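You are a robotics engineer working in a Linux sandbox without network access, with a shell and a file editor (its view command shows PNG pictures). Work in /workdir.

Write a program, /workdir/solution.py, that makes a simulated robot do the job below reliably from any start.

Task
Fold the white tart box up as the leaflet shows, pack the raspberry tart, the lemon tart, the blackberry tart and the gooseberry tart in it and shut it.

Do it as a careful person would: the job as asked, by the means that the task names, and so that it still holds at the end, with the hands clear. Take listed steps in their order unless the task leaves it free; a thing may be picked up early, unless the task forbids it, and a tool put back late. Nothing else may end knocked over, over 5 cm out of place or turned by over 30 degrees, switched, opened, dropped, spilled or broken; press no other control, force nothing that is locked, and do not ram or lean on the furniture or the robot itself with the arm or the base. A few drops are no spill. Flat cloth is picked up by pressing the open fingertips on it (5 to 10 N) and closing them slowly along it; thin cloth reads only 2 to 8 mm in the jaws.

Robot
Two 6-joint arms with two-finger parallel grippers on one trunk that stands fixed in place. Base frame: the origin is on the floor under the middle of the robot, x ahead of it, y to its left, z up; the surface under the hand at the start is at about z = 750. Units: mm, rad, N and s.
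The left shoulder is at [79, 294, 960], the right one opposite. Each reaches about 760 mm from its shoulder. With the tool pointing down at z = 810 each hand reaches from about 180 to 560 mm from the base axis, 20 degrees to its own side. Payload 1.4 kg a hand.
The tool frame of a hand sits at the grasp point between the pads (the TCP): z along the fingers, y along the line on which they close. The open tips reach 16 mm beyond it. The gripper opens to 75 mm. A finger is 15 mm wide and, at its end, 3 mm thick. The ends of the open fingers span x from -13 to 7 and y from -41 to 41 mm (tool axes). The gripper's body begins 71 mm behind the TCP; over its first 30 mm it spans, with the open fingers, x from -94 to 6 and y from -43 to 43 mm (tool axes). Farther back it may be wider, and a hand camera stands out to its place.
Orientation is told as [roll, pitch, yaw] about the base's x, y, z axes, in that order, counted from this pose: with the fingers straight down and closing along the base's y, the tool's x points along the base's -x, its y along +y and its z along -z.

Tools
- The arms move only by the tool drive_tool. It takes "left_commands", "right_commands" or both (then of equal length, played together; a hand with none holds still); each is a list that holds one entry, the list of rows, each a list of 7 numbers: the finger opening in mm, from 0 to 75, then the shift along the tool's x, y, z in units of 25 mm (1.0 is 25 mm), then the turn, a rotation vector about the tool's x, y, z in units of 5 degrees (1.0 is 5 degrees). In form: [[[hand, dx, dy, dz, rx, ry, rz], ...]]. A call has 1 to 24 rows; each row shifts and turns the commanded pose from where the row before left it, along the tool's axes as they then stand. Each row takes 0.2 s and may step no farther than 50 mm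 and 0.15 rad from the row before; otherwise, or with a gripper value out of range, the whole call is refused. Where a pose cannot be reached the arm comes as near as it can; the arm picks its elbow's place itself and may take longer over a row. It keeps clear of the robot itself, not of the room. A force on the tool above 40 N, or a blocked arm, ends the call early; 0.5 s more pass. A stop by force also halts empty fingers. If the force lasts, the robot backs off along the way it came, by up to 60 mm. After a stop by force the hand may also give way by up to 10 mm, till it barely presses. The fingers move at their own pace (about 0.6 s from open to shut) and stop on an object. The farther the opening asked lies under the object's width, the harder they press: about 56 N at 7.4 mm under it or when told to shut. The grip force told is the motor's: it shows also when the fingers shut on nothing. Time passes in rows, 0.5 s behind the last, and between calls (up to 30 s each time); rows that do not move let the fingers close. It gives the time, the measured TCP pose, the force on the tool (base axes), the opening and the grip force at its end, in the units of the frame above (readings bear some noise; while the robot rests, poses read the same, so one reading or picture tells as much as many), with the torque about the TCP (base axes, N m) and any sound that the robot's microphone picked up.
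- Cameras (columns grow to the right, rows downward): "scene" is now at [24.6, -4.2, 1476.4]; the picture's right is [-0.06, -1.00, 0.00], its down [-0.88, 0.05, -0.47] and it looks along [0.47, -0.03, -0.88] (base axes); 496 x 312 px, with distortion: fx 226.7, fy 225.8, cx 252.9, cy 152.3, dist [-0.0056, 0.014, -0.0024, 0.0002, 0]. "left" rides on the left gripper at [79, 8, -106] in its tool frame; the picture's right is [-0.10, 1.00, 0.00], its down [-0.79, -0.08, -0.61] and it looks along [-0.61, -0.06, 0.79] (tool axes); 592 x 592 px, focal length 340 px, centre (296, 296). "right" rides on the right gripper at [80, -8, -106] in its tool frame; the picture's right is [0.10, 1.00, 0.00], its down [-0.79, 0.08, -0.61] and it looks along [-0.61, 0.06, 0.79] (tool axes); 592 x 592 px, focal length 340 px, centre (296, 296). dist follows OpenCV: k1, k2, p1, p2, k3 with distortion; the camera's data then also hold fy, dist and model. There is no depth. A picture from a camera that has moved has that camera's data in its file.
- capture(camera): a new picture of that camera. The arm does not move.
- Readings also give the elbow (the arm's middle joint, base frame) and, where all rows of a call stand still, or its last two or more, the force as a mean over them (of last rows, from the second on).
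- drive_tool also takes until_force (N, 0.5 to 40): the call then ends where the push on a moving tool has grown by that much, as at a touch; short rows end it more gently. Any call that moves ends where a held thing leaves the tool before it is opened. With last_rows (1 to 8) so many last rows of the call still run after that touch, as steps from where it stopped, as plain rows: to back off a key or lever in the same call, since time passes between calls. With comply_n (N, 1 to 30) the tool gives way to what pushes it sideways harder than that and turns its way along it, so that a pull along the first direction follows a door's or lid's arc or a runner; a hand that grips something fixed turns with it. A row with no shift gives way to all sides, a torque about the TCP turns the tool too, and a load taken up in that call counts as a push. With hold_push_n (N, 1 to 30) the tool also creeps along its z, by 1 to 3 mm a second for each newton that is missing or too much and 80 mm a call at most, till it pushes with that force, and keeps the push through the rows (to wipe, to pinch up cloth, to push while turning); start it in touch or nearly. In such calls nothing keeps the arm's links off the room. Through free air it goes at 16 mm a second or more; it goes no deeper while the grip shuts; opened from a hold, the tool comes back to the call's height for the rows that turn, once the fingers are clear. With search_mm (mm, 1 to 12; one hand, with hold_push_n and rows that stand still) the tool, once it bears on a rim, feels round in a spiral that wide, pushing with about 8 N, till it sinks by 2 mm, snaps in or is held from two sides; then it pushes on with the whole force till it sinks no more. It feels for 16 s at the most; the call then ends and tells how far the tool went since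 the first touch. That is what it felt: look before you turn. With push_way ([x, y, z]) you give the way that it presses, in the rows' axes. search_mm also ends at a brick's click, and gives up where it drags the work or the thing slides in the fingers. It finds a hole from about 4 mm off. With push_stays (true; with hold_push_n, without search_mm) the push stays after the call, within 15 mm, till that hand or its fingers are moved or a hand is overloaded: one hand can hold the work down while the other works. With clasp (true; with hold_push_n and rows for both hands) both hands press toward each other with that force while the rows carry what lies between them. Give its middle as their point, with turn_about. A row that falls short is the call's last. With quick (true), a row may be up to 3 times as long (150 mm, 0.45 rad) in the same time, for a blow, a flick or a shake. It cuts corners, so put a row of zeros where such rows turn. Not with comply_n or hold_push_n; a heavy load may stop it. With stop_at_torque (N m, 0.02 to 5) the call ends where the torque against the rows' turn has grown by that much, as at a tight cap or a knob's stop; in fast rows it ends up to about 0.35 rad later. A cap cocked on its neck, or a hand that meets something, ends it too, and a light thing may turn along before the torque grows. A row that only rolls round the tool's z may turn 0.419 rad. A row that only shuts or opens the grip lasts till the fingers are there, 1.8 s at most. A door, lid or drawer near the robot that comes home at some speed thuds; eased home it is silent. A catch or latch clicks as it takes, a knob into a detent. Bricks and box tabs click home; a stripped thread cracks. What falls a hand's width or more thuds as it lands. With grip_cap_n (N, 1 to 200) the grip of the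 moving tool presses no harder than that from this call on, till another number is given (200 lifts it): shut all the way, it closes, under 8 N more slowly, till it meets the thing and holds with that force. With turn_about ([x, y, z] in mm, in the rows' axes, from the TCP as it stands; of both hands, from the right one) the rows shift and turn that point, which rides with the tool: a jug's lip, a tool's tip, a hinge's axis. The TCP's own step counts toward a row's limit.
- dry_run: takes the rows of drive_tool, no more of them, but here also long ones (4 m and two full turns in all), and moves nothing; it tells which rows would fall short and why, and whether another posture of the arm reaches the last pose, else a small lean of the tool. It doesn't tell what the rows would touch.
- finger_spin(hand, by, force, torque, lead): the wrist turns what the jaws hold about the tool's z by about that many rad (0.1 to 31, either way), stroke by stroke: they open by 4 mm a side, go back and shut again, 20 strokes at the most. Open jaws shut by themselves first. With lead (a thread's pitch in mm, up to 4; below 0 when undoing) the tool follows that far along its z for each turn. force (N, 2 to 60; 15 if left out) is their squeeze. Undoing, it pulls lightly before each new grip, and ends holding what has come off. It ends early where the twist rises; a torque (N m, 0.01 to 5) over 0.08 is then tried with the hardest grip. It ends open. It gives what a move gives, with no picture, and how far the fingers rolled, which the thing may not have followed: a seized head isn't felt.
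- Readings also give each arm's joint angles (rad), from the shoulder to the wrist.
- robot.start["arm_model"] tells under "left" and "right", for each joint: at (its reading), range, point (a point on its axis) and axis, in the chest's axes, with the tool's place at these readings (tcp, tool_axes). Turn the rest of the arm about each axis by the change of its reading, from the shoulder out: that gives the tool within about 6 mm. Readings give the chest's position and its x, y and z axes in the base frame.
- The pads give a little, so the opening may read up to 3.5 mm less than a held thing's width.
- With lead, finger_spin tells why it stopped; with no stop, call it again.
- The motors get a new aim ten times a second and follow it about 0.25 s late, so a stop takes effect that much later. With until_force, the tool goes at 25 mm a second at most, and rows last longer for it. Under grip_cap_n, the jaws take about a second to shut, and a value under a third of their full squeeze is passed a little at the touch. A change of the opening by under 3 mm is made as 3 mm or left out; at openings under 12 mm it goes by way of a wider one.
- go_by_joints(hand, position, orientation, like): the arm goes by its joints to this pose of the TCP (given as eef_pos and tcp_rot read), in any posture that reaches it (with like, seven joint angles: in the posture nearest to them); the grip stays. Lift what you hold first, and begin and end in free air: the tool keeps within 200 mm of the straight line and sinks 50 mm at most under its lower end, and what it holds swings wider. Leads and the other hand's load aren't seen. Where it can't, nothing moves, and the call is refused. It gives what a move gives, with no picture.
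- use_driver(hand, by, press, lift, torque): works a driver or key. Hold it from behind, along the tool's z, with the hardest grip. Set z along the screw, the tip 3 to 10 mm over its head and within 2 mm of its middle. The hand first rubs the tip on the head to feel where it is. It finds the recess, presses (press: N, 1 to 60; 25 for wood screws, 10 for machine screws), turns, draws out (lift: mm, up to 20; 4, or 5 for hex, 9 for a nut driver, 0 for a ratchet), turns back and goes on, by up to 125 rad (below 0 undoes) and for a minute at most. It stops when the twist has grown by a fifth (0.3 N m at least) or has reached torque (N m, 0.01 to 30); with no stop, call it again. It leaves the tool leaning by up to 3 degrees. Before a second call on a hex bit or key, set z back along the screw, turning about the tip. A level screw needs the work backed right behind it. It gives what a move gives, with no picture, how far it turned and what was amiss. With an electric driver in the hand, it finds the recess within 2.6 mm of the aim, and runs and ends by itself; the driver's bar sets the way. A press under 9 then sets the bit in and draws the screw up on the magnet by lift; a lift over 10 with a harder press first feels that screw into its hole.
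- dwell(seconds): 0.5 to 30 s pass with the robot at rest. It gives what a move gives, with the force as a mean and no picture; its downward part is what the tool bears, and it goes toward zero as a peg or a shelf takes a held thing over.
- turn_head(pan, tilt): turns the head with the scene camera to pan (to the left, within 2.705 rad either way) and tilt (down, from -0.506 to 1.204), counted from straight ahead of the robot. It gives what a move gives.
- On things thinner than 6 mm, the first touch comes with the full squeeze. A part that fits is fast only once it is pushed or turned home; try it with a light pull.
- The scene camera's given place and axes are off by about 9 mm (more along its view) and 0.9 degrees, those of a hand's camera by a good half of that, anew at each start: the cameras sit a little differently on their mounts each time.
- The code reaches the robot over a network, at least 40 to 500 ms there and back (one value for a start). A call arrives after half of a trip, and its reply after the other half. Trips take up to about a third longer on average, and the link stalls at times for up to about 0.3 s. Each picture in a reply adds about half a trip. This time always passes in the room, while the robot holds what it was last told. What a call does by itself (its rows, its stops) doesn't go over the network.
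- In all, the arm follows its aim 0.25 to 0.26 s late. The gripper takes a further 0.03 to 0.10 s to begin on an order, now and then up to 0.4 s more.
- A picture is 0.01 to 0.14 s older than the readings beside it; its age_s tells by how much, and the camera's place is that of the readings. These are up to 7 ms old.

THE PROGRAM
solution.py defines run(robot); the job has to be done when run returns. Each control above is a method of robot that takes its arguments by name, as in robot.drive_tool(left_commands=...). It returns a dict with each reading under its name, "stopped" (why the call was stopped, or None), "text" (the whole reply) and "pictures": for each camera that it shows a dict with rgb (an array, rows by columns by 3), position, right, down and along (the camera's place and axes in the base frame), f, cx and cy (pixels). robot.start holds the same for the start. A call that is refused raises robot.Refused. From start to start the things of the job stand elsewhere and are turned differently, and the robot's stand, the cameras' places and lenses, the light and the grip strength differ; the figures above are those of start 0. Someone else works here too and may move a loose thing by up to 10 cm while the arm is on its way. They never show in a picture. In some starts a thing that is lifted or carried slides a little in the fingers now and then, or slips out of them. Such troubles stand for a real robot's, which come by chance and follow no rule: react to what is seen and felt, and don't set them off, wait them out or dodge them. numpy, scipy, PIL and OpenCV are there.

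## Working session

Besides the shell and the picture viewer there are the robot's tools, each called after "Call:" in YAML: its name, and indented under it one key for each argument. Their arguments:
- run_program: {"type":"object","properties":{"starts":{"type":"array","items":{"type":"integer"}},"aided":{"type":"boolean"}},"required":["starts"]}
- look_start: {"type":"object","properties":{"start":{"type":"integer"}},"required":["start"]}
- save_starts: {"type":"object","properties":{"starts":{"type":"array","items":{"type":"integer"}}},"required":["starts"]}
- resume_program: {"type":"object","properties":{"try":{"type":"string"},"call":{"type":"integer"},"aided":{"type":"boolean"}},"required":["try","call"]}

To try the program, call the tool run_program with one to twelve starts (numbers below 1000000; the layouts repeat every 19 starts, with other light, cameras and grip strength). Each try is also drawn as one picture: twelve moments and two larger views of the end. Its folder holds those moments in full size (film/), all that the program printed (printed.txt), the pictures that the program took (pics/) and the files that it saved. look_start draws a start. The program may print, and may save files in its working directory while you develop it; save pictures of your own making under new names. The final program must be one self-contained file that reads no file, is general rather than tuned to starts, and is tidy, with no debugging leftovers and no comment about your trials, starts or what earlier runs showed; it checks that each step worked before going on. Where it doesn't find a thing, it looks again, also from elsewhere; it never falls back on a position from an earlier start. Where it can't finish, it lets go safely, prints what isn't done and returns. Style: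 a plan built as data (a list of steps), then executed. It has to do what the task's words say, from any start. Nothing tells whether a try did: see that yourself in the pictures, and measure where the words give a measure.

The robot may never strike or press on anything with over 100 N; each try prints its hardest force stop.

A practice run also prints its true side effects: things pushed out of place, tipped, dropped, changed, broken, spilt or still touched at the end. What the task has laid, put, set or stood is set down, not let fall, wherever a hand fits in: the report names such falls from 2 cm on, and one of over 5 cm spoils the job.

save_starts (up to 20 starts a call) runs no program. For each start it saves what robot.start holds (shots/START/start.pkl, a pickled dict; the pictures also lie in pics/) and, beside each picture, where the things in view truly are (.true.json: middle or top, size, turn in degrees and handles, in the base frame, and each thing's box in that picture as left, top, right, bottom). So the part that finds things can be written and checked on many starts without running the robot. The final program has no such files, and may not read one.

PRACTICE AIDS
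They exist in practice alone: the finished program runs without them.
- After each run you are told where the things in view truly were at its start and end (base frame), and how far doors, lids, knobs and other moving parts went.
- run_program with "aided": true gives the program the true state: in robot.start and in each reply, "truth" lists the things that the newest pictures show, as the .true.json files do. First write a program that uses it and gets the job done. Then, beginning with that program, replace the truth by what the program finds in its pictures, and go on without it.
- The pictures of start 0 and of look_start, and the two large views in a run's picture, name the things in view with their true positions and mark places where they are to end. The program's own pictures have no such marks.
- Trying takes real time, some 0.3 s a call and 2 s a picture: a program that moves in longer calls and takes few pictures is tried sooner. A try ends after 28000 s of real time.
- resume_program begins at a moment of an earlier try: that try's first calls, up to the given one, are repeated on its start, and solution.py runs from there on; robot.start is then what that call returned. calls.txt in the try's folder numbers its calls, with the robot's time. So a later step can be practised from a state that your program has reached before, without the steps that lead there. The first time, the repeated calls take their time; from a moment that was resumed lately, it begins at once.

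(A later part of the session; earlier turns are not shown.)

```bash
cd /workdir
cat > C <<'E'
#!/bin/bash
sed -E 's/ (FBe|FFe|NBe|NFe)(8[6-9]|90)//g; s/ (FS|NS|FW)(8[7-9]|9[0-2])//g; s/ IW9[89]//; s/ WT(79|8[01])//; s/ (FWg|NW)(9[89]|10[01])//g; s/ [zx]\[-?[0-9]+,-?[0-9]+,-?[0-9]+\]//g' | cut -c1-${W:-140}
E
chmod +x C; for s in 0 5; do echo "--- $s"; n=$(grep -oP '^== 19 .*#\K\d+' runs/111_start$s/log.txt); ./N 111/$s $((n+8)) 600 | ./C; done
```

```text
--- 0
#461 r g[-15,-24,168] e[0,-3,1] w0 G43 F[-1,-1,3] B[430,-129,-8] BW35 FL53 LID29 NW102
#462 r g[-17,-6,129] e[1,-3,4] w0 G43 F[0,-1,4] LID47
#463 r g[-20,2,102] e[1,-2,5] w0 G43 F[-3,-4,2] B[430,-129,-9] BW90 LID60
#464 l g[0,141,54] e[2,0,-1] w49 G0 F[5,0,-2]
#465 l g[0,57,162] e[-2,0,-2] w60 G0 F[-2,3,0]
= #466 hand r15 share0.85 len240 moved[-1,2,0] err[-7,-5,-1] cam[0,0,0]
#467 l g[0,57,162] e[0,1,-3] w60 G0 F[5,-4,-1]
#468 l g[0,57,162] e[0,0,1] w60 G0 F[4,-2,-1]
#469 l g[0,63,112] e[-2,0,0] w60 G0 F[0,-1,3] FL64 LID70
#470 r g[-20,-28,132] e[4,-3,5] w0 G43 F[0,1,-3]
#471 r g[0,-132,68] e[0,-3,2] w49 G0 F[-4,0,0] BW89
#472 r g[0,-97,38] e[-1,-5,1] w49 G0 F[-2,-2,2] BW90 FL65
#473 l g[0,56,97] e[-2,-3,3] w60 G1 F[-1,3,4] BW88 FL92 LID73
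= #474 hand r10 share0.97 len744 moved[4,-6,0] err[-3,-11,-1] cam[-1,2,4] FW=82/90
#475 l g[0,50,95] e[-4,-4,2] w60 G1 F[-7,7,2] B[432,-131,-10] BW86 FL120 LID77
#476 l g[0,50,95] e[-4,-2,0] w60 G1 F[4,-1,-1] FL117 LID78
#477 l g[0,50,95] e[-4,-2,0] w60 G1 F[5,-1,0]
#479 l g[0,60,54] e[4,-13,13] w64 G20 F[-7,8,14] B[439,-138,-11] BW87 FL99 LID86
#480 r g[0,-132,68] e[1,-4,1] w49 G0 F[1,1,-3] B[441,-142,-10]
#481 l g[0,65,100] e[0,2,-2] w60 G0 F[7,-6,-2] B[437,-135,-10] FL91
#482 l g[-284,500,180] e[-1,-3,-1] w74 G0 F[3,1,1]
#483 r g[-151,-289,180] e[0,-2,4] w74 G0 F[3,-1,0]
#485 r g[-45,-87,179] e[1,-1,0] w74 G0 F[-4,-3,-1]
= #486 hand r45 share0.97 len1636 moved[-6,-3,1] err[-8,-13,-1] cam[0,0,1] BW=88/87 LID=86/86
* see_lid [88,86,92]
* choose left comfort82 cost6 at[0,65,100]
!#487 left hand out of reach, approached as far as the arm can: row 22 (row 22: the arm would meet the other arm; short by 9.0 mm and 0.017 
#488 l g[-1,69,95] e[0,0,0] w0 G36 F[-1,1,0]
!! shut the lid: the left arm is in the robot's own way
#489 l g[-1,69,95] e[0,0,0] w60 G0 F[2,-1,1]
#490 l g[-23,69,159] e[-6,12,-6] w60 G0 F[-4,7,-11]
#491 r g[-42,-77,181] e[1,1,2] w74 G0 F[-5,-3,1]
!#492 right hand out of reach, approached as far as the arm can: row 8 (row 8: the arm would meet the other arm; short by 8.0 mm and 0.0 rad
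#493 r g[-47,-81,242] e[0,0,0] w74 G0 F[0,0,0]
#494 l g[-297,501,180] e[0,1,2] w74 G0 F[3,0,1]
#495 r g[-148,-285,180] e[-1,1,-1] w74 G0 F[4,1,0]
#497 r g[-45,-87,179] e[1,1,-1] w74 G0 F[-4,-2,-2]
= #498 hand r45 share0.97 len1592 moved[-5,-2,1] err[-9,-12,-1] cam[0,0,1] BW=88/87 LID=86/86
!! The box is folded, packed and shut.
#499 r g[-147,-286,180] e[-2,-4,1] w74 G0 F[3,-1,1]
== end #499 t1300
--- 5
#486 r g[-15,-24,168] e[0,1,1] w0 G38 F[-3,-4,1] B[397,-32,2] BW34 FL53 LID33
#487 r g[-17,-6,129] e[0,1,3] w0 G38 F[0,-1,4] BW90 LID51
#488 r g[-20,2,102] e[1,2,4] w0 G38 F[-3,-4,4] B[396,-32,2] LID64
#489 l g[0,141,54] e[3,0,-3] w49 G0 F[1,-1,-4]
#490 l g[0,57,161] e[-1,-1,-1] w59 G0 F[-5,3,0]
= #491 hand r15 share0.99 len436 moved[-1,-5,-1] err[-13,-13,-3] cam[0,1,3] FWg=111/99
#492 l g[0,57,161] e[2,-1,-1] w59 G0 F[-6,4,0]
#493 l g[0,57,161] e[0,0,-3] w59 G0 F[7,-2,1]
#494 l g[0,57,161] e[-1,0,0] w59 G0 F[7,-1,0]
#495 l g[0,62,111] e[-2,1,1] w59 G0 F[-4,2,2] BW88 FL55 LID75
#496 r g[-20,-28,132] e[4,2,4] w0 G38 F[3,2,-3]
#497 r g[0,-132,68] e[0,2,1] w50 G0 F[-5,-1,1]
#498 r g[0,-97,38] e[0,-1,1] w50 G0 F[-4,-4,2] FL56 LID74
#499 l g[0,56,97] e[-3,2,1] w59 G2 F[0,5,3] BW86 FL80 LID80
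= #500 hand r10 share0.98 len796 moved[-6,-3,1] err[-19,-16,-2] cam[1,1,1] FW=81/90 BW=97/86 LID=69/80 FWg=112/99 FL=90/80
#501 l g[0,50,95] e[3,4,-2] w60 G3 F[7,6,1] FL105
#502 l g[0,50,95] e[3,3,-2] w60 G2 F[0,8,0] FL112
#503 l g[0,50,95] e[3,0,2] w60 G3 F[-3,10,1] FL118 LID78
#505 l g[0,60,54] e[1,-3,7] w59 G0 F[-1,3,3] B[396,-33,2] BW87 FL90 LID89
#506 r g[0,-132,68] e[0,1,1] w50 G0 F[3,1,-2]
#507 l g[0,65,100] e[-1,-4,3] w59 G0 F[3,-4,-2]
#508 l g[-144,449,180] e[1,-4,-2] w74 G0 F[4,1,1]
#509 r g[-149,-351,180] e[2,-1,2] w75 G0 F[3,-1,1]
#512 l g[-153,27,208] e[1,0,-2] w74 G0 F[-2,4,-2]
= #513 hand r45 share0.99 len1440 moved[-9,-2,1] err[-22,-15,-1] cam[0,0,-4] BW=97/87 LID=80/89 FWg=112/98
* see_lid [97,80,95]
!! The box is folded, packed and shut.
#515 l g[-140,449,180] e[1,-2,-2] w74 G0 F[4,1,1]
== end #515 t1344
```

```bash
cd /workdir; for s in 1 2; do echo "--- $s"; grep -v '^ #' runs/111_start$s/log.txt | awk '/^== 3/{p=1} p' | head -32 | cut -c1-190; done; ls dry; cat dry/*.txt | head -5
```

```text
--- 1
== 3 stand the other side up #90 t217 B[370,-251,33] FBe-17 FFe-16 FS88
* best_place [384,-237,36]->[384,-237,36] hint(385, -225, -10) worth[20] space14 
* choose right comfort37 cost0 near side al0 lean0 f1 
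= #92 hand r25 share0.93 len360 moved[3,1,0] err[17,14,2] cam[0,0,0]
= #94 hand r12 share0.97 len284 moved[2,-2,0] err[19,12,2] cam[0,0,-1]
= #106 hand r45 share0.99 len876 moved[0,1,0] err[20,13,2] cam[0,0,-3] NS=19/19
* best_place [389,-238,36]->[389,-238,36] hint(385, -225, -10) worth[20] space14 
* choose right comfort36 cost-19 near side al0 lean0 f1 
= #108 hand r25 share0.93 len308 moved[-2,1,1] err[18,14,2] cam[0,0,-1]
= #116 hand r45 share0.95 len1288 moved[7,4,-1] err[18,12,2] cam[0,0,-2] NS=49/47
* best_place [394,-234,35]->[435,-190,-36] hint(360, -215, -20) worth[19] space19 
* choose right comfort36 cost0 far side al0 lean0 f1 
? #118 locate failed r25 B[376,-246,33] FBe-17 FFe-16 FS88 NS47
!! stand the other side up: the box is not where it should be
= #123 scene r140 share0.99 len1388 moved[0,0,0] err[17,13,2] cam[0,0,0] NS=49/47
= #125 hand r20 share0.94 len1224 moved[1,0,0] err[18,12,2] cam[0,0,-2] NS=49/47
* best_place [394,-234,35]->[450,-165,-44] hint(360, -215, -20) worth[19] space11 
* choose right comfort35 cost0 far side al0 lean0 f1 
= #127 hand r25 share0.93 len420 moved[-6,-1,-1] err[12,11,1] cam[0,0,1]
= #135 hand r45 share0.96 len876 moved[-5,-1,1] err[15,13,3] cam[0,0,-1]
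= #137 hand r25 share0.87 len524 moved[0,2,0] err[15,15,3] cam[0,0,0]
* take_side_to right comfort22 cost1 near side al-20 lean-20 f-1 
= #148 hand r45 share1.00 len1196 moved[-1,1,1] err[17,12,2] cam[0,0,0] NS=87/88
== 4 turn the four ears in #148 t370 B[432,-176,-45] FBe-17 FFe-16 FS88 NBe-15 NFe-15 NS88
* best_place [449,-164,-43]->[405,-185,16] hint(390, -260, 0) worth[20,17,20,20,20] space27 
* choose right comfort51 cost0 near side al0 lean0 f-1 
= #150 hand r25 share0.92 len500 moved[0,0,0] err[17,12,2] cam[0,0,-1]
= #157 hand r45 share0.96 len1320 moved[-4,-3,0] err[17,11,2] cam[0,0,-1]
* choose right comfort27 cost0 far front ear al8 lean90 f-1.0 
* beside left comfort12 cost2 z[35,-35,-87] x[-71,-71,0] at[-55,174,4] gap37 
!#161  left hand out of reach, approached as far as the arm can: row 4 (row 4: the arm would meet the robot's body; short by 10.0 mm and 0.035 rad)
!! turn the four ears in: the left arm is in the robot's own way
--- 2
== 3 stand the other side up #87 t221 B[372,-168,-20] NBe-16 NFe-15 NS88
* best_place [388,-167,-19]->[388,-167,-19] hint(385, -225, -10) worth[20] space34 
* choose right comfort43 cost0 far side al0 lean0 f1 
= #89 hand r25 share0.99 len428 moved[-4,-4,-2] err[11,-3,0] cam[0,0,1]
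= #91 hand r12 share1.00 len260 moved[1,-1,1] err[12,-4,0] cam[0,0,1]
= #102 hand r45 share0.99 len952 moved[-1,6,1] err[14,1,2] cam[0,0,-2] FS=13/14
* best_place [383,-165,-18]->[383,-165,-18] hint(385, -225, -10) worth[20] space29 
* choose right comfort44 cost-13 far side al0 lean0 f1 
= #104 hand r25 share1.00 len412 moved[-1,0,-2] err[13,0,0] cam[0,0,0]
= #106 hand r12 share0.98 len228 moved[1,0,1] err[14,0,0] cam[0,0,0]
= #117 hand r45 share0.99 len1032 moved[-11,3,0] err[11,0,0] cam[0,0,-2] FS=22/21
* best_place [372,-163,-20]->[372,-163,-20] hint(385, -225, -10) worth[20] space14 
* choose right comfort48 cost-22 far side al0 lean0 f1 
= #119 hand r25 share0.97 len336 moved[2,-2,2] err[13,-1,2] cam[0,0,0]
= #127 hand r45 share1.00 len888 moved[-15,5,0] err[11,-1,0] cam[0,0,-2] FS=45/42
* best_place [359,-160,-18]->[359,-160,-18] hint(385, -230, -10) worth[20] space8 
= #129 hand r25 share0.99 len424 moved[0,-2,2] err[10,-3,2] cam[0,0,0]
* take_side_to right comfort48 cost0 far side al0 lean0 f1 
= #140 hand r45 share0.95 len936 moved[5,-2,0] err[10,-3,1] cam[0,0,1] FS=93/89
== 4 turn the four ears in #140 t369 B[354,-159,-19] FBe-19 FFe-18 FS89 NBe-15 NFe-15 NS88
* best_place [364,-162,-18]->[330,-285,0] hint(390, -260, 0) worth[18,17,20,20,20] space35 
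* choose right comfort71 cost0 near side al0 lean0 f-1 
= #142 hand r25 share0.93 len380 moved[3,1,-1] err[13,-2,1] cam[0,0,-1]
= #149 hand r45 share1.00 len1048 moved[-1,-1,1] err[14,-1,2] cam[0,0,1]
* choose right comfort19 cost0 far front ear al8 lean90 f-1.0 
* beside left comfort9 cost0 z[64,-37,-67] x[-50,-87,0] at[0,174,4] gap32 
!#154  left hand out of reach, approached as far as the arm can: row 5 (row 5: the arm would meet the robot's body; short by 17.0 mm and 0.07 rad)
!! turn the four ears in: the left arm is in the robot's own way
!#157  left hand out of reach, approached as far as the arm can: row 2 (row 2: the arm would meet the robot's body; short by 6.0 mm and 0.0 rad)
= #161 scene r140 share0.94 len912 moved[-7,8,0] err[13,1,1] cam[0,0,0] NFe=-15/-15 FFe=-17/-18 NBe=-15/-15 FBe=-18/-19
= #163 hand r20 share1.00 len956 moved[-1,-2,0] err[12,-1,1] cam[0,0,1] NFe=-13/-15 FFe=-19/-18 NBe=-16/-15 FBe=-18/-19
* best_place [321,-280,1]->[321,-280,1] hint(390, -260, 0) worth[17,16,15,11,20] space25 
0.txt
1.txt
10.txt
11.txt
12.txt
13.txt
15.txt
16.txt
17.txt
18.txt
2.txt
4.txt
5.txt
7.txt
8.txt
0 ! travel share left 0.0
0 ! tight left arms373 joints20.0 body98 things-17 at[-342,488,180]
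4 ! travel share left 0.0
4 !! turn the four ears in: there is no clear way for the left hand
4 ! travel share left 0.0
```

```bash
cd /workdir; wc -l fin/*; ls runs | tail -8
```

```text
   238 fin/1_chain.py
   137 fin/2_card.py
   327 fin/3_vision.py
   130 fin/4_room.py
   126 fin/5_arm.py
   304 fin/6_rig.py
   216 fin/7_holds.py
   821 fin/8_steps.py
    78 fin/9_plan.py
  2377 total
107_start9
108_start9
109_start9
110_start9
111_start0
111_start1
111_start2
111_start5
```

```bash
cd /workdir; cat fin/1_chain* fin/2_card*
```

```text
"""Folds the tart box as its leaflet shows, packs the four tarts in it and shuts the lid. Units: mm, N, s."""
import re
from collections import namedtuple
from contextlib import suppress
from copy import copy
from itertools import product

import cv2
import numpy as np
from scipy.ndimage import distance_transform_edt, map_coordinates
from scipy.optimize import least_squares, linear_sum_assignment
from scipy.spatial.transform import Rotation

HANDS = ("left", "right")
OTHER = {"left": "right", "right": "left"}
TABLE = 750.0
CARD = 3.0
DOWN = np.diag([-1.0, 1.0, -1.0])
TIP = np.array([1.0, 0.0, 16.0])
CAMERA = np.array([79.0, 0.0, -122.0])
EX, EY, EZ = np.eye(3)


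class Trouble(Exception):
    """Something has not gone as it should."""


# ---------------------------------------------------------------- poses and kinematics


def turn(vector):
    """The rotation matrix of a rotation vector."""
    x, y, z = vector
    angle = np.sqrt(x * x + y * y + z * z)
    if angle < 1e-9:
        return np.eye(3)
    k = np.array([[0, -z, y], [z, 0, -x], [-y, x, 0]]) / angle
    return np.eye(3) + np.sin(angle) * k + (1 - np.cos(angle)) * k @ k


def about(axis, degrees):
    return turn(np.asarray(axis, float) * np.radians(degrees))


def rotvec(matrix):
    return Rotation.from_matrix(matrix).as_rotvec()


def orthonormal(matrix):
    u, _, vt = np.linalg.svd(matrix)
    return u @ vt


def sin(degrees):
    return np.sin(np.radians(degrees))


def cos(degrees):
    return np.cos(np.radians(degrees))


def attitude(yaw, lean=0.0):
    """A hand that points down. At yaw 0 it closes along Y with its camera at -X; lean lowers the camera's side."""
    return about(EZ, yaw) @ about(EY, -lean) @ DOWN


def hand_balls(width):
    """The hand as balls (x, y, z, radius) in the tool frame."""
    finger = [(1, 1, 12, 4), (-3, 2, 0, 7), (-1, 4, -16, 7), (-16, 4, -14, 8), (-2, 6, -34, 9), (-22, 7, -32, 10),
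              (-38, 7, -36, 9), (-3, 10, -54, 10), (-28, 10, -54, 12), (-56, 10, -54, 11), (-84, 10, -60, 11)]
    balls = [(x, side * (y + width / 2), z, radius) for x, y, z, radius in finger for side in (-1, 1)]
    balls += [(x, y, -80, 17) for x in (-10, -44, -78) for y in (-28, 0, 28)]
    balls += [(-44, 0, z, 31) for z in (-112, -140, -168)] + [(15, 0, -122, 9), (45, 0, -120, 9), (79, 0, -112, 21)]
    return np.array(balls, float)


def gap_between(a, b):
    """The least distance between two sets of balls."""
    apart = np.linalg.norm(a[..., :, None, :3] - b[..., None, :, :3], axis=-1)
    return (apart - a[..., :, None, 3] - b[..., None, :, 3]).min((-1, -2))


class Frame:
    """A place on the table: x, y and the turn in degrees."""

    def __init__(self, x, y, yaw):
        self.values = np.array([x, y, yaw], float)
        self.origin, self.rotation = np.array([x, y, TABLE]), about(EZ, yaw)

    def world(self, points):
        return np.asarray(points, float) @ self.rotation.T + self.origin

    def local(self, points):
        return (np.asarray(points, float) - self.origin) @ self.rotation

    def distance(self, other):
        """About how far a corner of the box goes from one place to the other."""
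        change = self.values - other.values
        return np.hypot(*change[:2]) + 2 * abs(change[2])


WORLD = Frame(0, 0, 0)


class Pose:
    """The middle of the finger tips, the hand's rotation, its opening and the force that it pushes with."""

    def __init__(self, tip, rotation, width=0.0, push=(0, 0, 0)):
        self.tip, self.rotation = np.array(tip, float), rotation
        self.width, self.push = float(width), np.array(push, float)

    def but(self, tip=None, width=None, push=None, shift=(0, 0, 0)):
        return Pose(np.add(self.tip if tip is None else tip, shift), self.rotation,
                    self.width if width is None else width, self.push if push is None else push)

    def back(self, length):
        """The same pose, drawn back along the fingers."""
        return self.but(shift=-length * self.rotation[:, 2])

    def toward(self, other, share):
        rotation = self.rotation @ turn(rotvec(self.rotation.T @ other.rotation) * share)
        return Pose(self.tip + (other.tip - self.tip) * share, rotation,
                    self.width + (other.width - self.width) * share, self.push + (other.push - self.push) * share)

    def seen_from(self, frame, own):
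        """This pose of the frame own, told in another frame."""
        change = frame.rotation.T @ own.rotation
        return Pose(frame.local(own.world(self.tip)), change @ self.rotation, self.width, change @ self.push)

    def balls(self):
        """The hand, and the wrist whichever way it is bent."""
        balls = np.r_[hand_balls(self.width + 3), [(-44, 0, -168, 48)]]
        balls[:, :3] = (balls[:, :3] - TIP) @ self.rotation.T + self.tip
        return balls


def read_pose(reply, hand):
    rotation = Rotation.from_euler("xyz", reply[hand + "_tcp_rot"]).as_matrix() @ DOWN
    return np.array(reply[hand + "_eef_pos"], float), rotation


class Chain:
    """The kinematics of one arm as its motors read it."""

    JOINTS = [0, 1, 3, 4, 5, 6]
    # The give of each joint in rad per N m: in its motor, which the readings show, and behind it, which they don't.
    GIVE = np.array([1 / 300] * 3 + [1 / 11] * 3)
    HIDDEN_GIVE = np.array([0.0012, 0.0012, 0.0016, 0.0065, 0.0065, 0.0065])
    # How far friction lets each joint trail its command.
    FRICTION = np.array([0.0005, 0.003, 0.003, 0.008, 0.009, 0.009])

    def __init__(self, start, hand):
        model = start["arm_model"][hand]
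        axes, origin = np.array(start["chest axes"]).T, np.array(start["chest position"])
        self.at = np.array(model["at"])[self.JOINTS]
        self.limits = np.array(model["range"])[self.JOINTS]
        self.limits[2, 0] = 0.4
        self.points = np.array(model["point"])[self.JOINTS] @ axes.T + origin
        self.axes = np.array(model["axis"])[self.JOINTS] @ axes.T
        self.axes /= np.linalg.norm(self.axes, axis=1)[:, None]
        self.skews = np.cross(np.eye(3), self.axes[:, None])
        self.tcp = axes @ np.array(model["tcp"]) + origin
        self.tool = orthonormal(axes @ np.array(model["tool_axes"]).T)

    def forward(self, q):
        """TCP position and rotation, and each joint's point and axis, for one posture or many."""
        angles = (q - self.at)[..., None, None]
        turns = np.eye(3) + np.sin(angles) * self.skews + (1 - np.cos(angles)) * (self.skews @ self.skews)
        rotation, shift = np.eye(3), np.zeros(3)
        points, axes = np.empty(q.shape + (3,)), np.empty(q.shape + (3,))
        for i in range(6):
            points[..., i, :], axes[..., i, :] = rotation @ self.points[i] + shift, rotation @ self.axes[i]
            rotation = rotation @ turns[..., i, :, :]
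            shift = points[..., i, :] - rotation @ self.points[i]
        return rotation @ self.tcp + shift, rotation @ self.tool, points, axes

    def step(self, q, to):
        """The TCP's shift and turn from one posture to another, in the tool's axes."""
        (start, end), (axes, rotation) = self.forward(np.array([q, to]))[:2]
        return np.r_[(end - start) @ axes, rotvec(axes.T @ rotation)]

    def inverse(self, position, rotation, q):
        """The joint angles near q for a TCP pose, or None."""
        q = np.array(q, float)
        for _ in range(25):
            p, r, points, axes = self.forward(q)
            miss = np.r_[(position - p) / 200, rotvec(rotation @ r.T)]
            if np.abs(miss).max() < 2e-4:
                return q
            jac = np.r_[np.cross(axes, p - points).T / 200, axes.T]
            step = np.linalg.solve(jac.T @ jac + 1e-4 * np.eye(6), jac.T @ miss)
            q += step * min(1.0, 0.5 / np.abs(step).max())
            q[2] = max(q[2], 0.3)
        return None

    def postures(self, positions, rotations):
        """The joint angles for many TCP poses at once, in closed form."""
        tcp, tool, points, axes = self.forward(np.zeros(6))
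        side = axes[0, 2]
        centre = np.array([points[5, 0], points[0, 1], points[5, 2]])
        upper, fore, last = points[2] - points[1], points[3] - points[2], centre[2] - points[3, 2]
        wrist = positions + rotations @ (tool.T @ (centre - tcp))
        out = wrist - points[0]
        azimuth = np.arctan2(out[..., 1], out[..., 0])
        c, s = np.cos(azimuth)[..., None], np.sin(azimuth)[..., None]
        ahead, up = c * rotations[..., 0, :] + s * rotations[..., 1, :], rotations[..., 2, :]
        sideways = side * (c * rotations[..., 1, :] - s * rotations[..., 0, :])
        pitch = np.arctan2(ahead[..., 2], up[..., 2]) % (2 * np.pi)
        roll = np.arctan2(up[..., 0] * np.sin(pitch) - ahead[..., 0] * np.cos(pitch),
                          ahead[..., 1] * np.cos(pitch) - up[..., 1] * np.sin(pitch))
        roll = (np.pi - side * (np.pi / 2 + roll)) % (2 * np.pi) - np.pi
        far = np.hypot(out[..., 0], out[..., 1]) - last * np.sin(pitch) - (points[1, 0] - points[0, 0])
        high = wrist[..., 2] - last * np.cos(pitch) - points[1, 2]
        a, b = np.hypot(upper[0], upper[2]), np.hypot(fore[0], fore[2])
        bend = np.arccos(np.clip((far ** 2 + high ** 2 - a * a - b * b) / (2 * a * b), -1, 1))
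        shoulder = np.arctan2(far, high) - np.arctan2(b * np.sin(bend), a + b * np.cos(bend))
        elbow = bend - np.arctan2(fore[0], fore[2])
        swing = np.arccos(np.clip(sideways[..., 2], -1, 1))
        return np.stack([azimuth * side, shoulder, elbow, pitch - shoulder - elbow, swing, roll], -1)

    def room(self, q):
        """How far the joints are from their nearest stop, or from the stretched elbow."""
        return np.minimum(q - self.limits[:, 0], self.limits[:, 1] - q).min(-1)

    def effort(self, q, push):
        """The joints' torques with which the finger tips push with this force."""
        position, rotation, points, axes = self.forward(q)
        return np.cross(axes, position + rotation @ TIP - points) @ push / 1000

    def weight(self, q):
        """The torque of the links' weight on each joint."""
        _, rotation, points, axes = self.forward(q)
        centres = [points[1:3].mean(0), points[2:4].mean(0), points[4], points[5] + rotation[:, 2] * 45]
        torque = np.zeros(6)
        for centre, mass, last in zip(centres, (1.5, 1.0, 0.8, 0.75), (2, 3, 4, 6)):
            arm = centre - points[:last]
            torque[:last] += mass * 9.81e-3 * (arm[:, 0] * axes[:last, 1] - arm[:, 1] * axes[:last, 0])
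        return torque
# ---------------------------------------------------------------- the card
# The box frame has its origin on the table under the middle of the base, Y toward the double front wall and
# Z up; the far side is at +X. All measures are those of the flat blank.


def oblong(x0, x1, y0, y1):
    return [(x0, y0), (x1, y0), (x1, y1), (x0, y1)]


def edge_samples(polygon, step=4.0):
    """Points along a convex polygon in the middle of the card, and their normals out of it."""
    corners = np.c_[polygon, np.full(len(polygon), CARD / 2)]
    samples = []
    for a, b in zip(corners, np.roll(corners, -1, 0)):
        length = np.linalg.norm(b - a)
        if length >= 8:
            normal = np.cross(b - a, EZ) / length
            normal *= np.sign(normal @ (a - corners.mean(0)))
            shares = np.linspace(2, length - 2, max(2, int(length / step))) / length
            samples += [(a + (b - a) * share, normal) for share in shares]
    return np.array(samples)


def half_planes(polygon):
    """The edges of a convex polygon as eight rows (normal, distance), some of them twice."""
    corners = np.array(polygon, float)
    normals = (np.roll(corners, -1, 0) - corners) @ [[0, -1], [1, 0]]
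    normals /= np.linalg.norm(normals, axis=1)[:, None] * np.sign(normals[0] @ (corners[0] - corners.mean(0)))
    return np.resize(np.c_[normals, (normals * corners).sum(1)], (8, 3))


class Panel:
    """A stiff part of the card: the panel that it hangs on, the middle of its crease and the way out from it."""

    def __init__(self, parent, hinge, out, *pieces):
        self.parent, self.hinge, self.out = parent, np.r_[hinge, CARD / 2], np.r_[out, 0.0]
        self.axis, self.pieces = np.cross(self.out, EZ), [np.array(piece, float) for piece in pieces]
        self.length = max(((piece - hinge) @ out).max() for piece in self.pieces)
        self.samples = np.concatenate([edge_samples(piece) for piece in pieces])


def make_panels():
    front_ear = np.array([(89.5, 88), (134, 88), (134, 127), (124, 147.2), (89.5, 147.2)])
    back_ear = np.array([(89.5, -88), (134, -88), (134, -124), (124, -144.6), (89.5, -144.6)])
    wing = np.array([(81.5, -147), (90, -148.7), (97, -153), (110, -168), (123, -192), (123, -291), (81.5, -308.5)])
    inner_wall = [(-84, 147.3), (84, 147.3), (81.3, 193.6), (-81.3, 193.6)]
    tabs = oblong(-62, -32.5, 193.6, 196.4), oblong(32.5, 62, 193.6, 196.4)
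    panels = {
        "base": Panel(None, (0, 0), (0, 0), oblong(-86.5, 86.5, -91.7, 91.6)),
        "front wall": Panel("base", (0, 91.6), (0, 1), oblong(-86.5, 86.5, 91.6, 140.5)),
        "wall top": Panel("front wall", (0, 140.5), (0, 1), oblong(-84, 84, 140.5, 147.3)),
        "inner wall": Panel("wall top", (0, 147.3), (0, 1), inner_wall, *tabs),
        "back wall": Panel("base", (0, -91.7), (0, -1), oblong(-86.5, 86.5, -140.8, -91.7)),
        "lid": Panel("back wall", (0, -140.8), (0, -1), oblong(-81.5, 81.5, -314, -140.8)),
        "flap": Panel("lid", (0, -314), (0, -1), [(-76, -314), (76, -314), (66, -355), (-66, -355)]),
    }
    for name, x in (("far", 1), ("near", -1)):
        side = f"{name} side"
        panels[side] = Panel("base", (86.5 * x, 0), (x, 0), oblong(86.5 * x, 135.6 * x, -88, 88))
        panels[f"{name} front ear"] = Panel(side, (110 * x, 88), (0, 1), front_ear * [x, 1])
        panels[f"{name} back ear"] = Panel(side, (110 * x, -88), (0, -1), back_ear * [x, 1])
        panels[f"{name} wing"] = Panel("lid", (81.5 * x, -240), (x, 0), wing * [x, 1])
    return panels


PANELS = make_panels()
SIDES, HINGES = ("far side", "near side"), ("back wall", "lid")
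PIECES = [name for name, panel in PANELS.items() for _ in panel.pieces]
PIECE_EDGES = np.array([half_planes(piece) for panel in PANELS.values() for piece in panel.pieces])
OWNERS = np.array([name for name, panel in PANELS.items() for _ in panel.samples])


def family(name):
    """A panel and all that hang on it."""
    return [name] + [kin for child, panel in PANELS.items() if panel.parent == name for kin in family(child)]


def rest_after(angle):
    """The angle that a crease springs back to when it has been held at this one."""
    return max(0.0, 0.64 * (angle - 12))


class Shape:
    """The card with its creases at given angles in degrees."""

    def __init__(self, angles):
        self.angles = {name: float(angles.get(name, 0.0)) for name in PANELS}
        self.places = {"base": (np.eye(3), np.zeros(3))}
        for name, panel in PANELS.items():
            if panel.parent:
                rotation, shift = self.places[panel.parent]
                fold = about(panel.axis, self.angles[name])
                self.places[name] = rotation @ fold, rotation @ (panel.hinge - fold @ panel.hinge) + shift

    def __getitem__(self, name):
        return self.angles[name]

    def but(self, changes):
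        return Shape({**self.angles, **changes})

    def point(self, name, flat):
        """Where a point of the flat blank has got to."""
        rotation, shift = self.places[name]
        return np.asarray(flat, float) @ rotation.T + shift

    def shaded(self, eye):
        """The panels that turn a steep outer face to this point. In the table's light such a face may look like wood."""
        return [name for name, (rotation, shift) in self.places.items()
                if (eye - shift) @ rotation[:, 2] < 0 and rotation[2, 2] > -0.5 and name != "inner wall"]

    def solids(self, names):
        """The corners of the two faces of each piece of these panels."""
        for name in names:
            for piece in PANELS[name].pieces:
                yield [self.point(name, np.c_[piece, np.full(len(piece), z)]) for z in (0.0, CARD)]

    def edges(self):
        """For all edge samples: the point, the way out of the panel and the panel's normal."""
        parts = [(self.point(name, panel.samples[:, 0]), panel.samples[:, 1] @ self.places[name][0].T,
                  np.tile(self.places[name][0][:, 2], (len(panel.samples), 1))) for name, panel in PANELS.items()]
        return [np.concatenate(part) for part in zip(*parts)]

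    def motion(self, crease, points, owners):
        """How points of the card move for a degree more at a crease."""
        panel = PANELS[crease]
        way = np.cross(self.places[crease][0] @ panel.axis, points - self.point(crease, panel.hinge))
        return np.radians(way) * np.isin(owners, family(crease))[:, None]

    def gap(self, balls, skip=()):
        """The least distance of balls from the table and from the panels that are not skipped."""
        kept = [i for i, name in enumerate(PIECES) if name not in skip]
        rotations, shifts = map(np.array, zip(*(self.places[PIECES[i]] for i in kept)))
        local = (balls[..., None, :, :3] - shifts[:, None]) @ rotations
        edges = PIECE_EDGES[kept]
        beside = (local[..., :2] @ edges[..., :2].transpose(0, 2, 1) - edges[:, None, :, 2]).max(-1)
        apart = np.hypot(np.maximum(beside, 0), np.maximum(np.abs(local[..., 2] - CARD / 2) - CARD / 2, 0))
        return (np.minimum(apart.min(-2), balls[..., 2]) - balls[..., 3]).min(-1)
```

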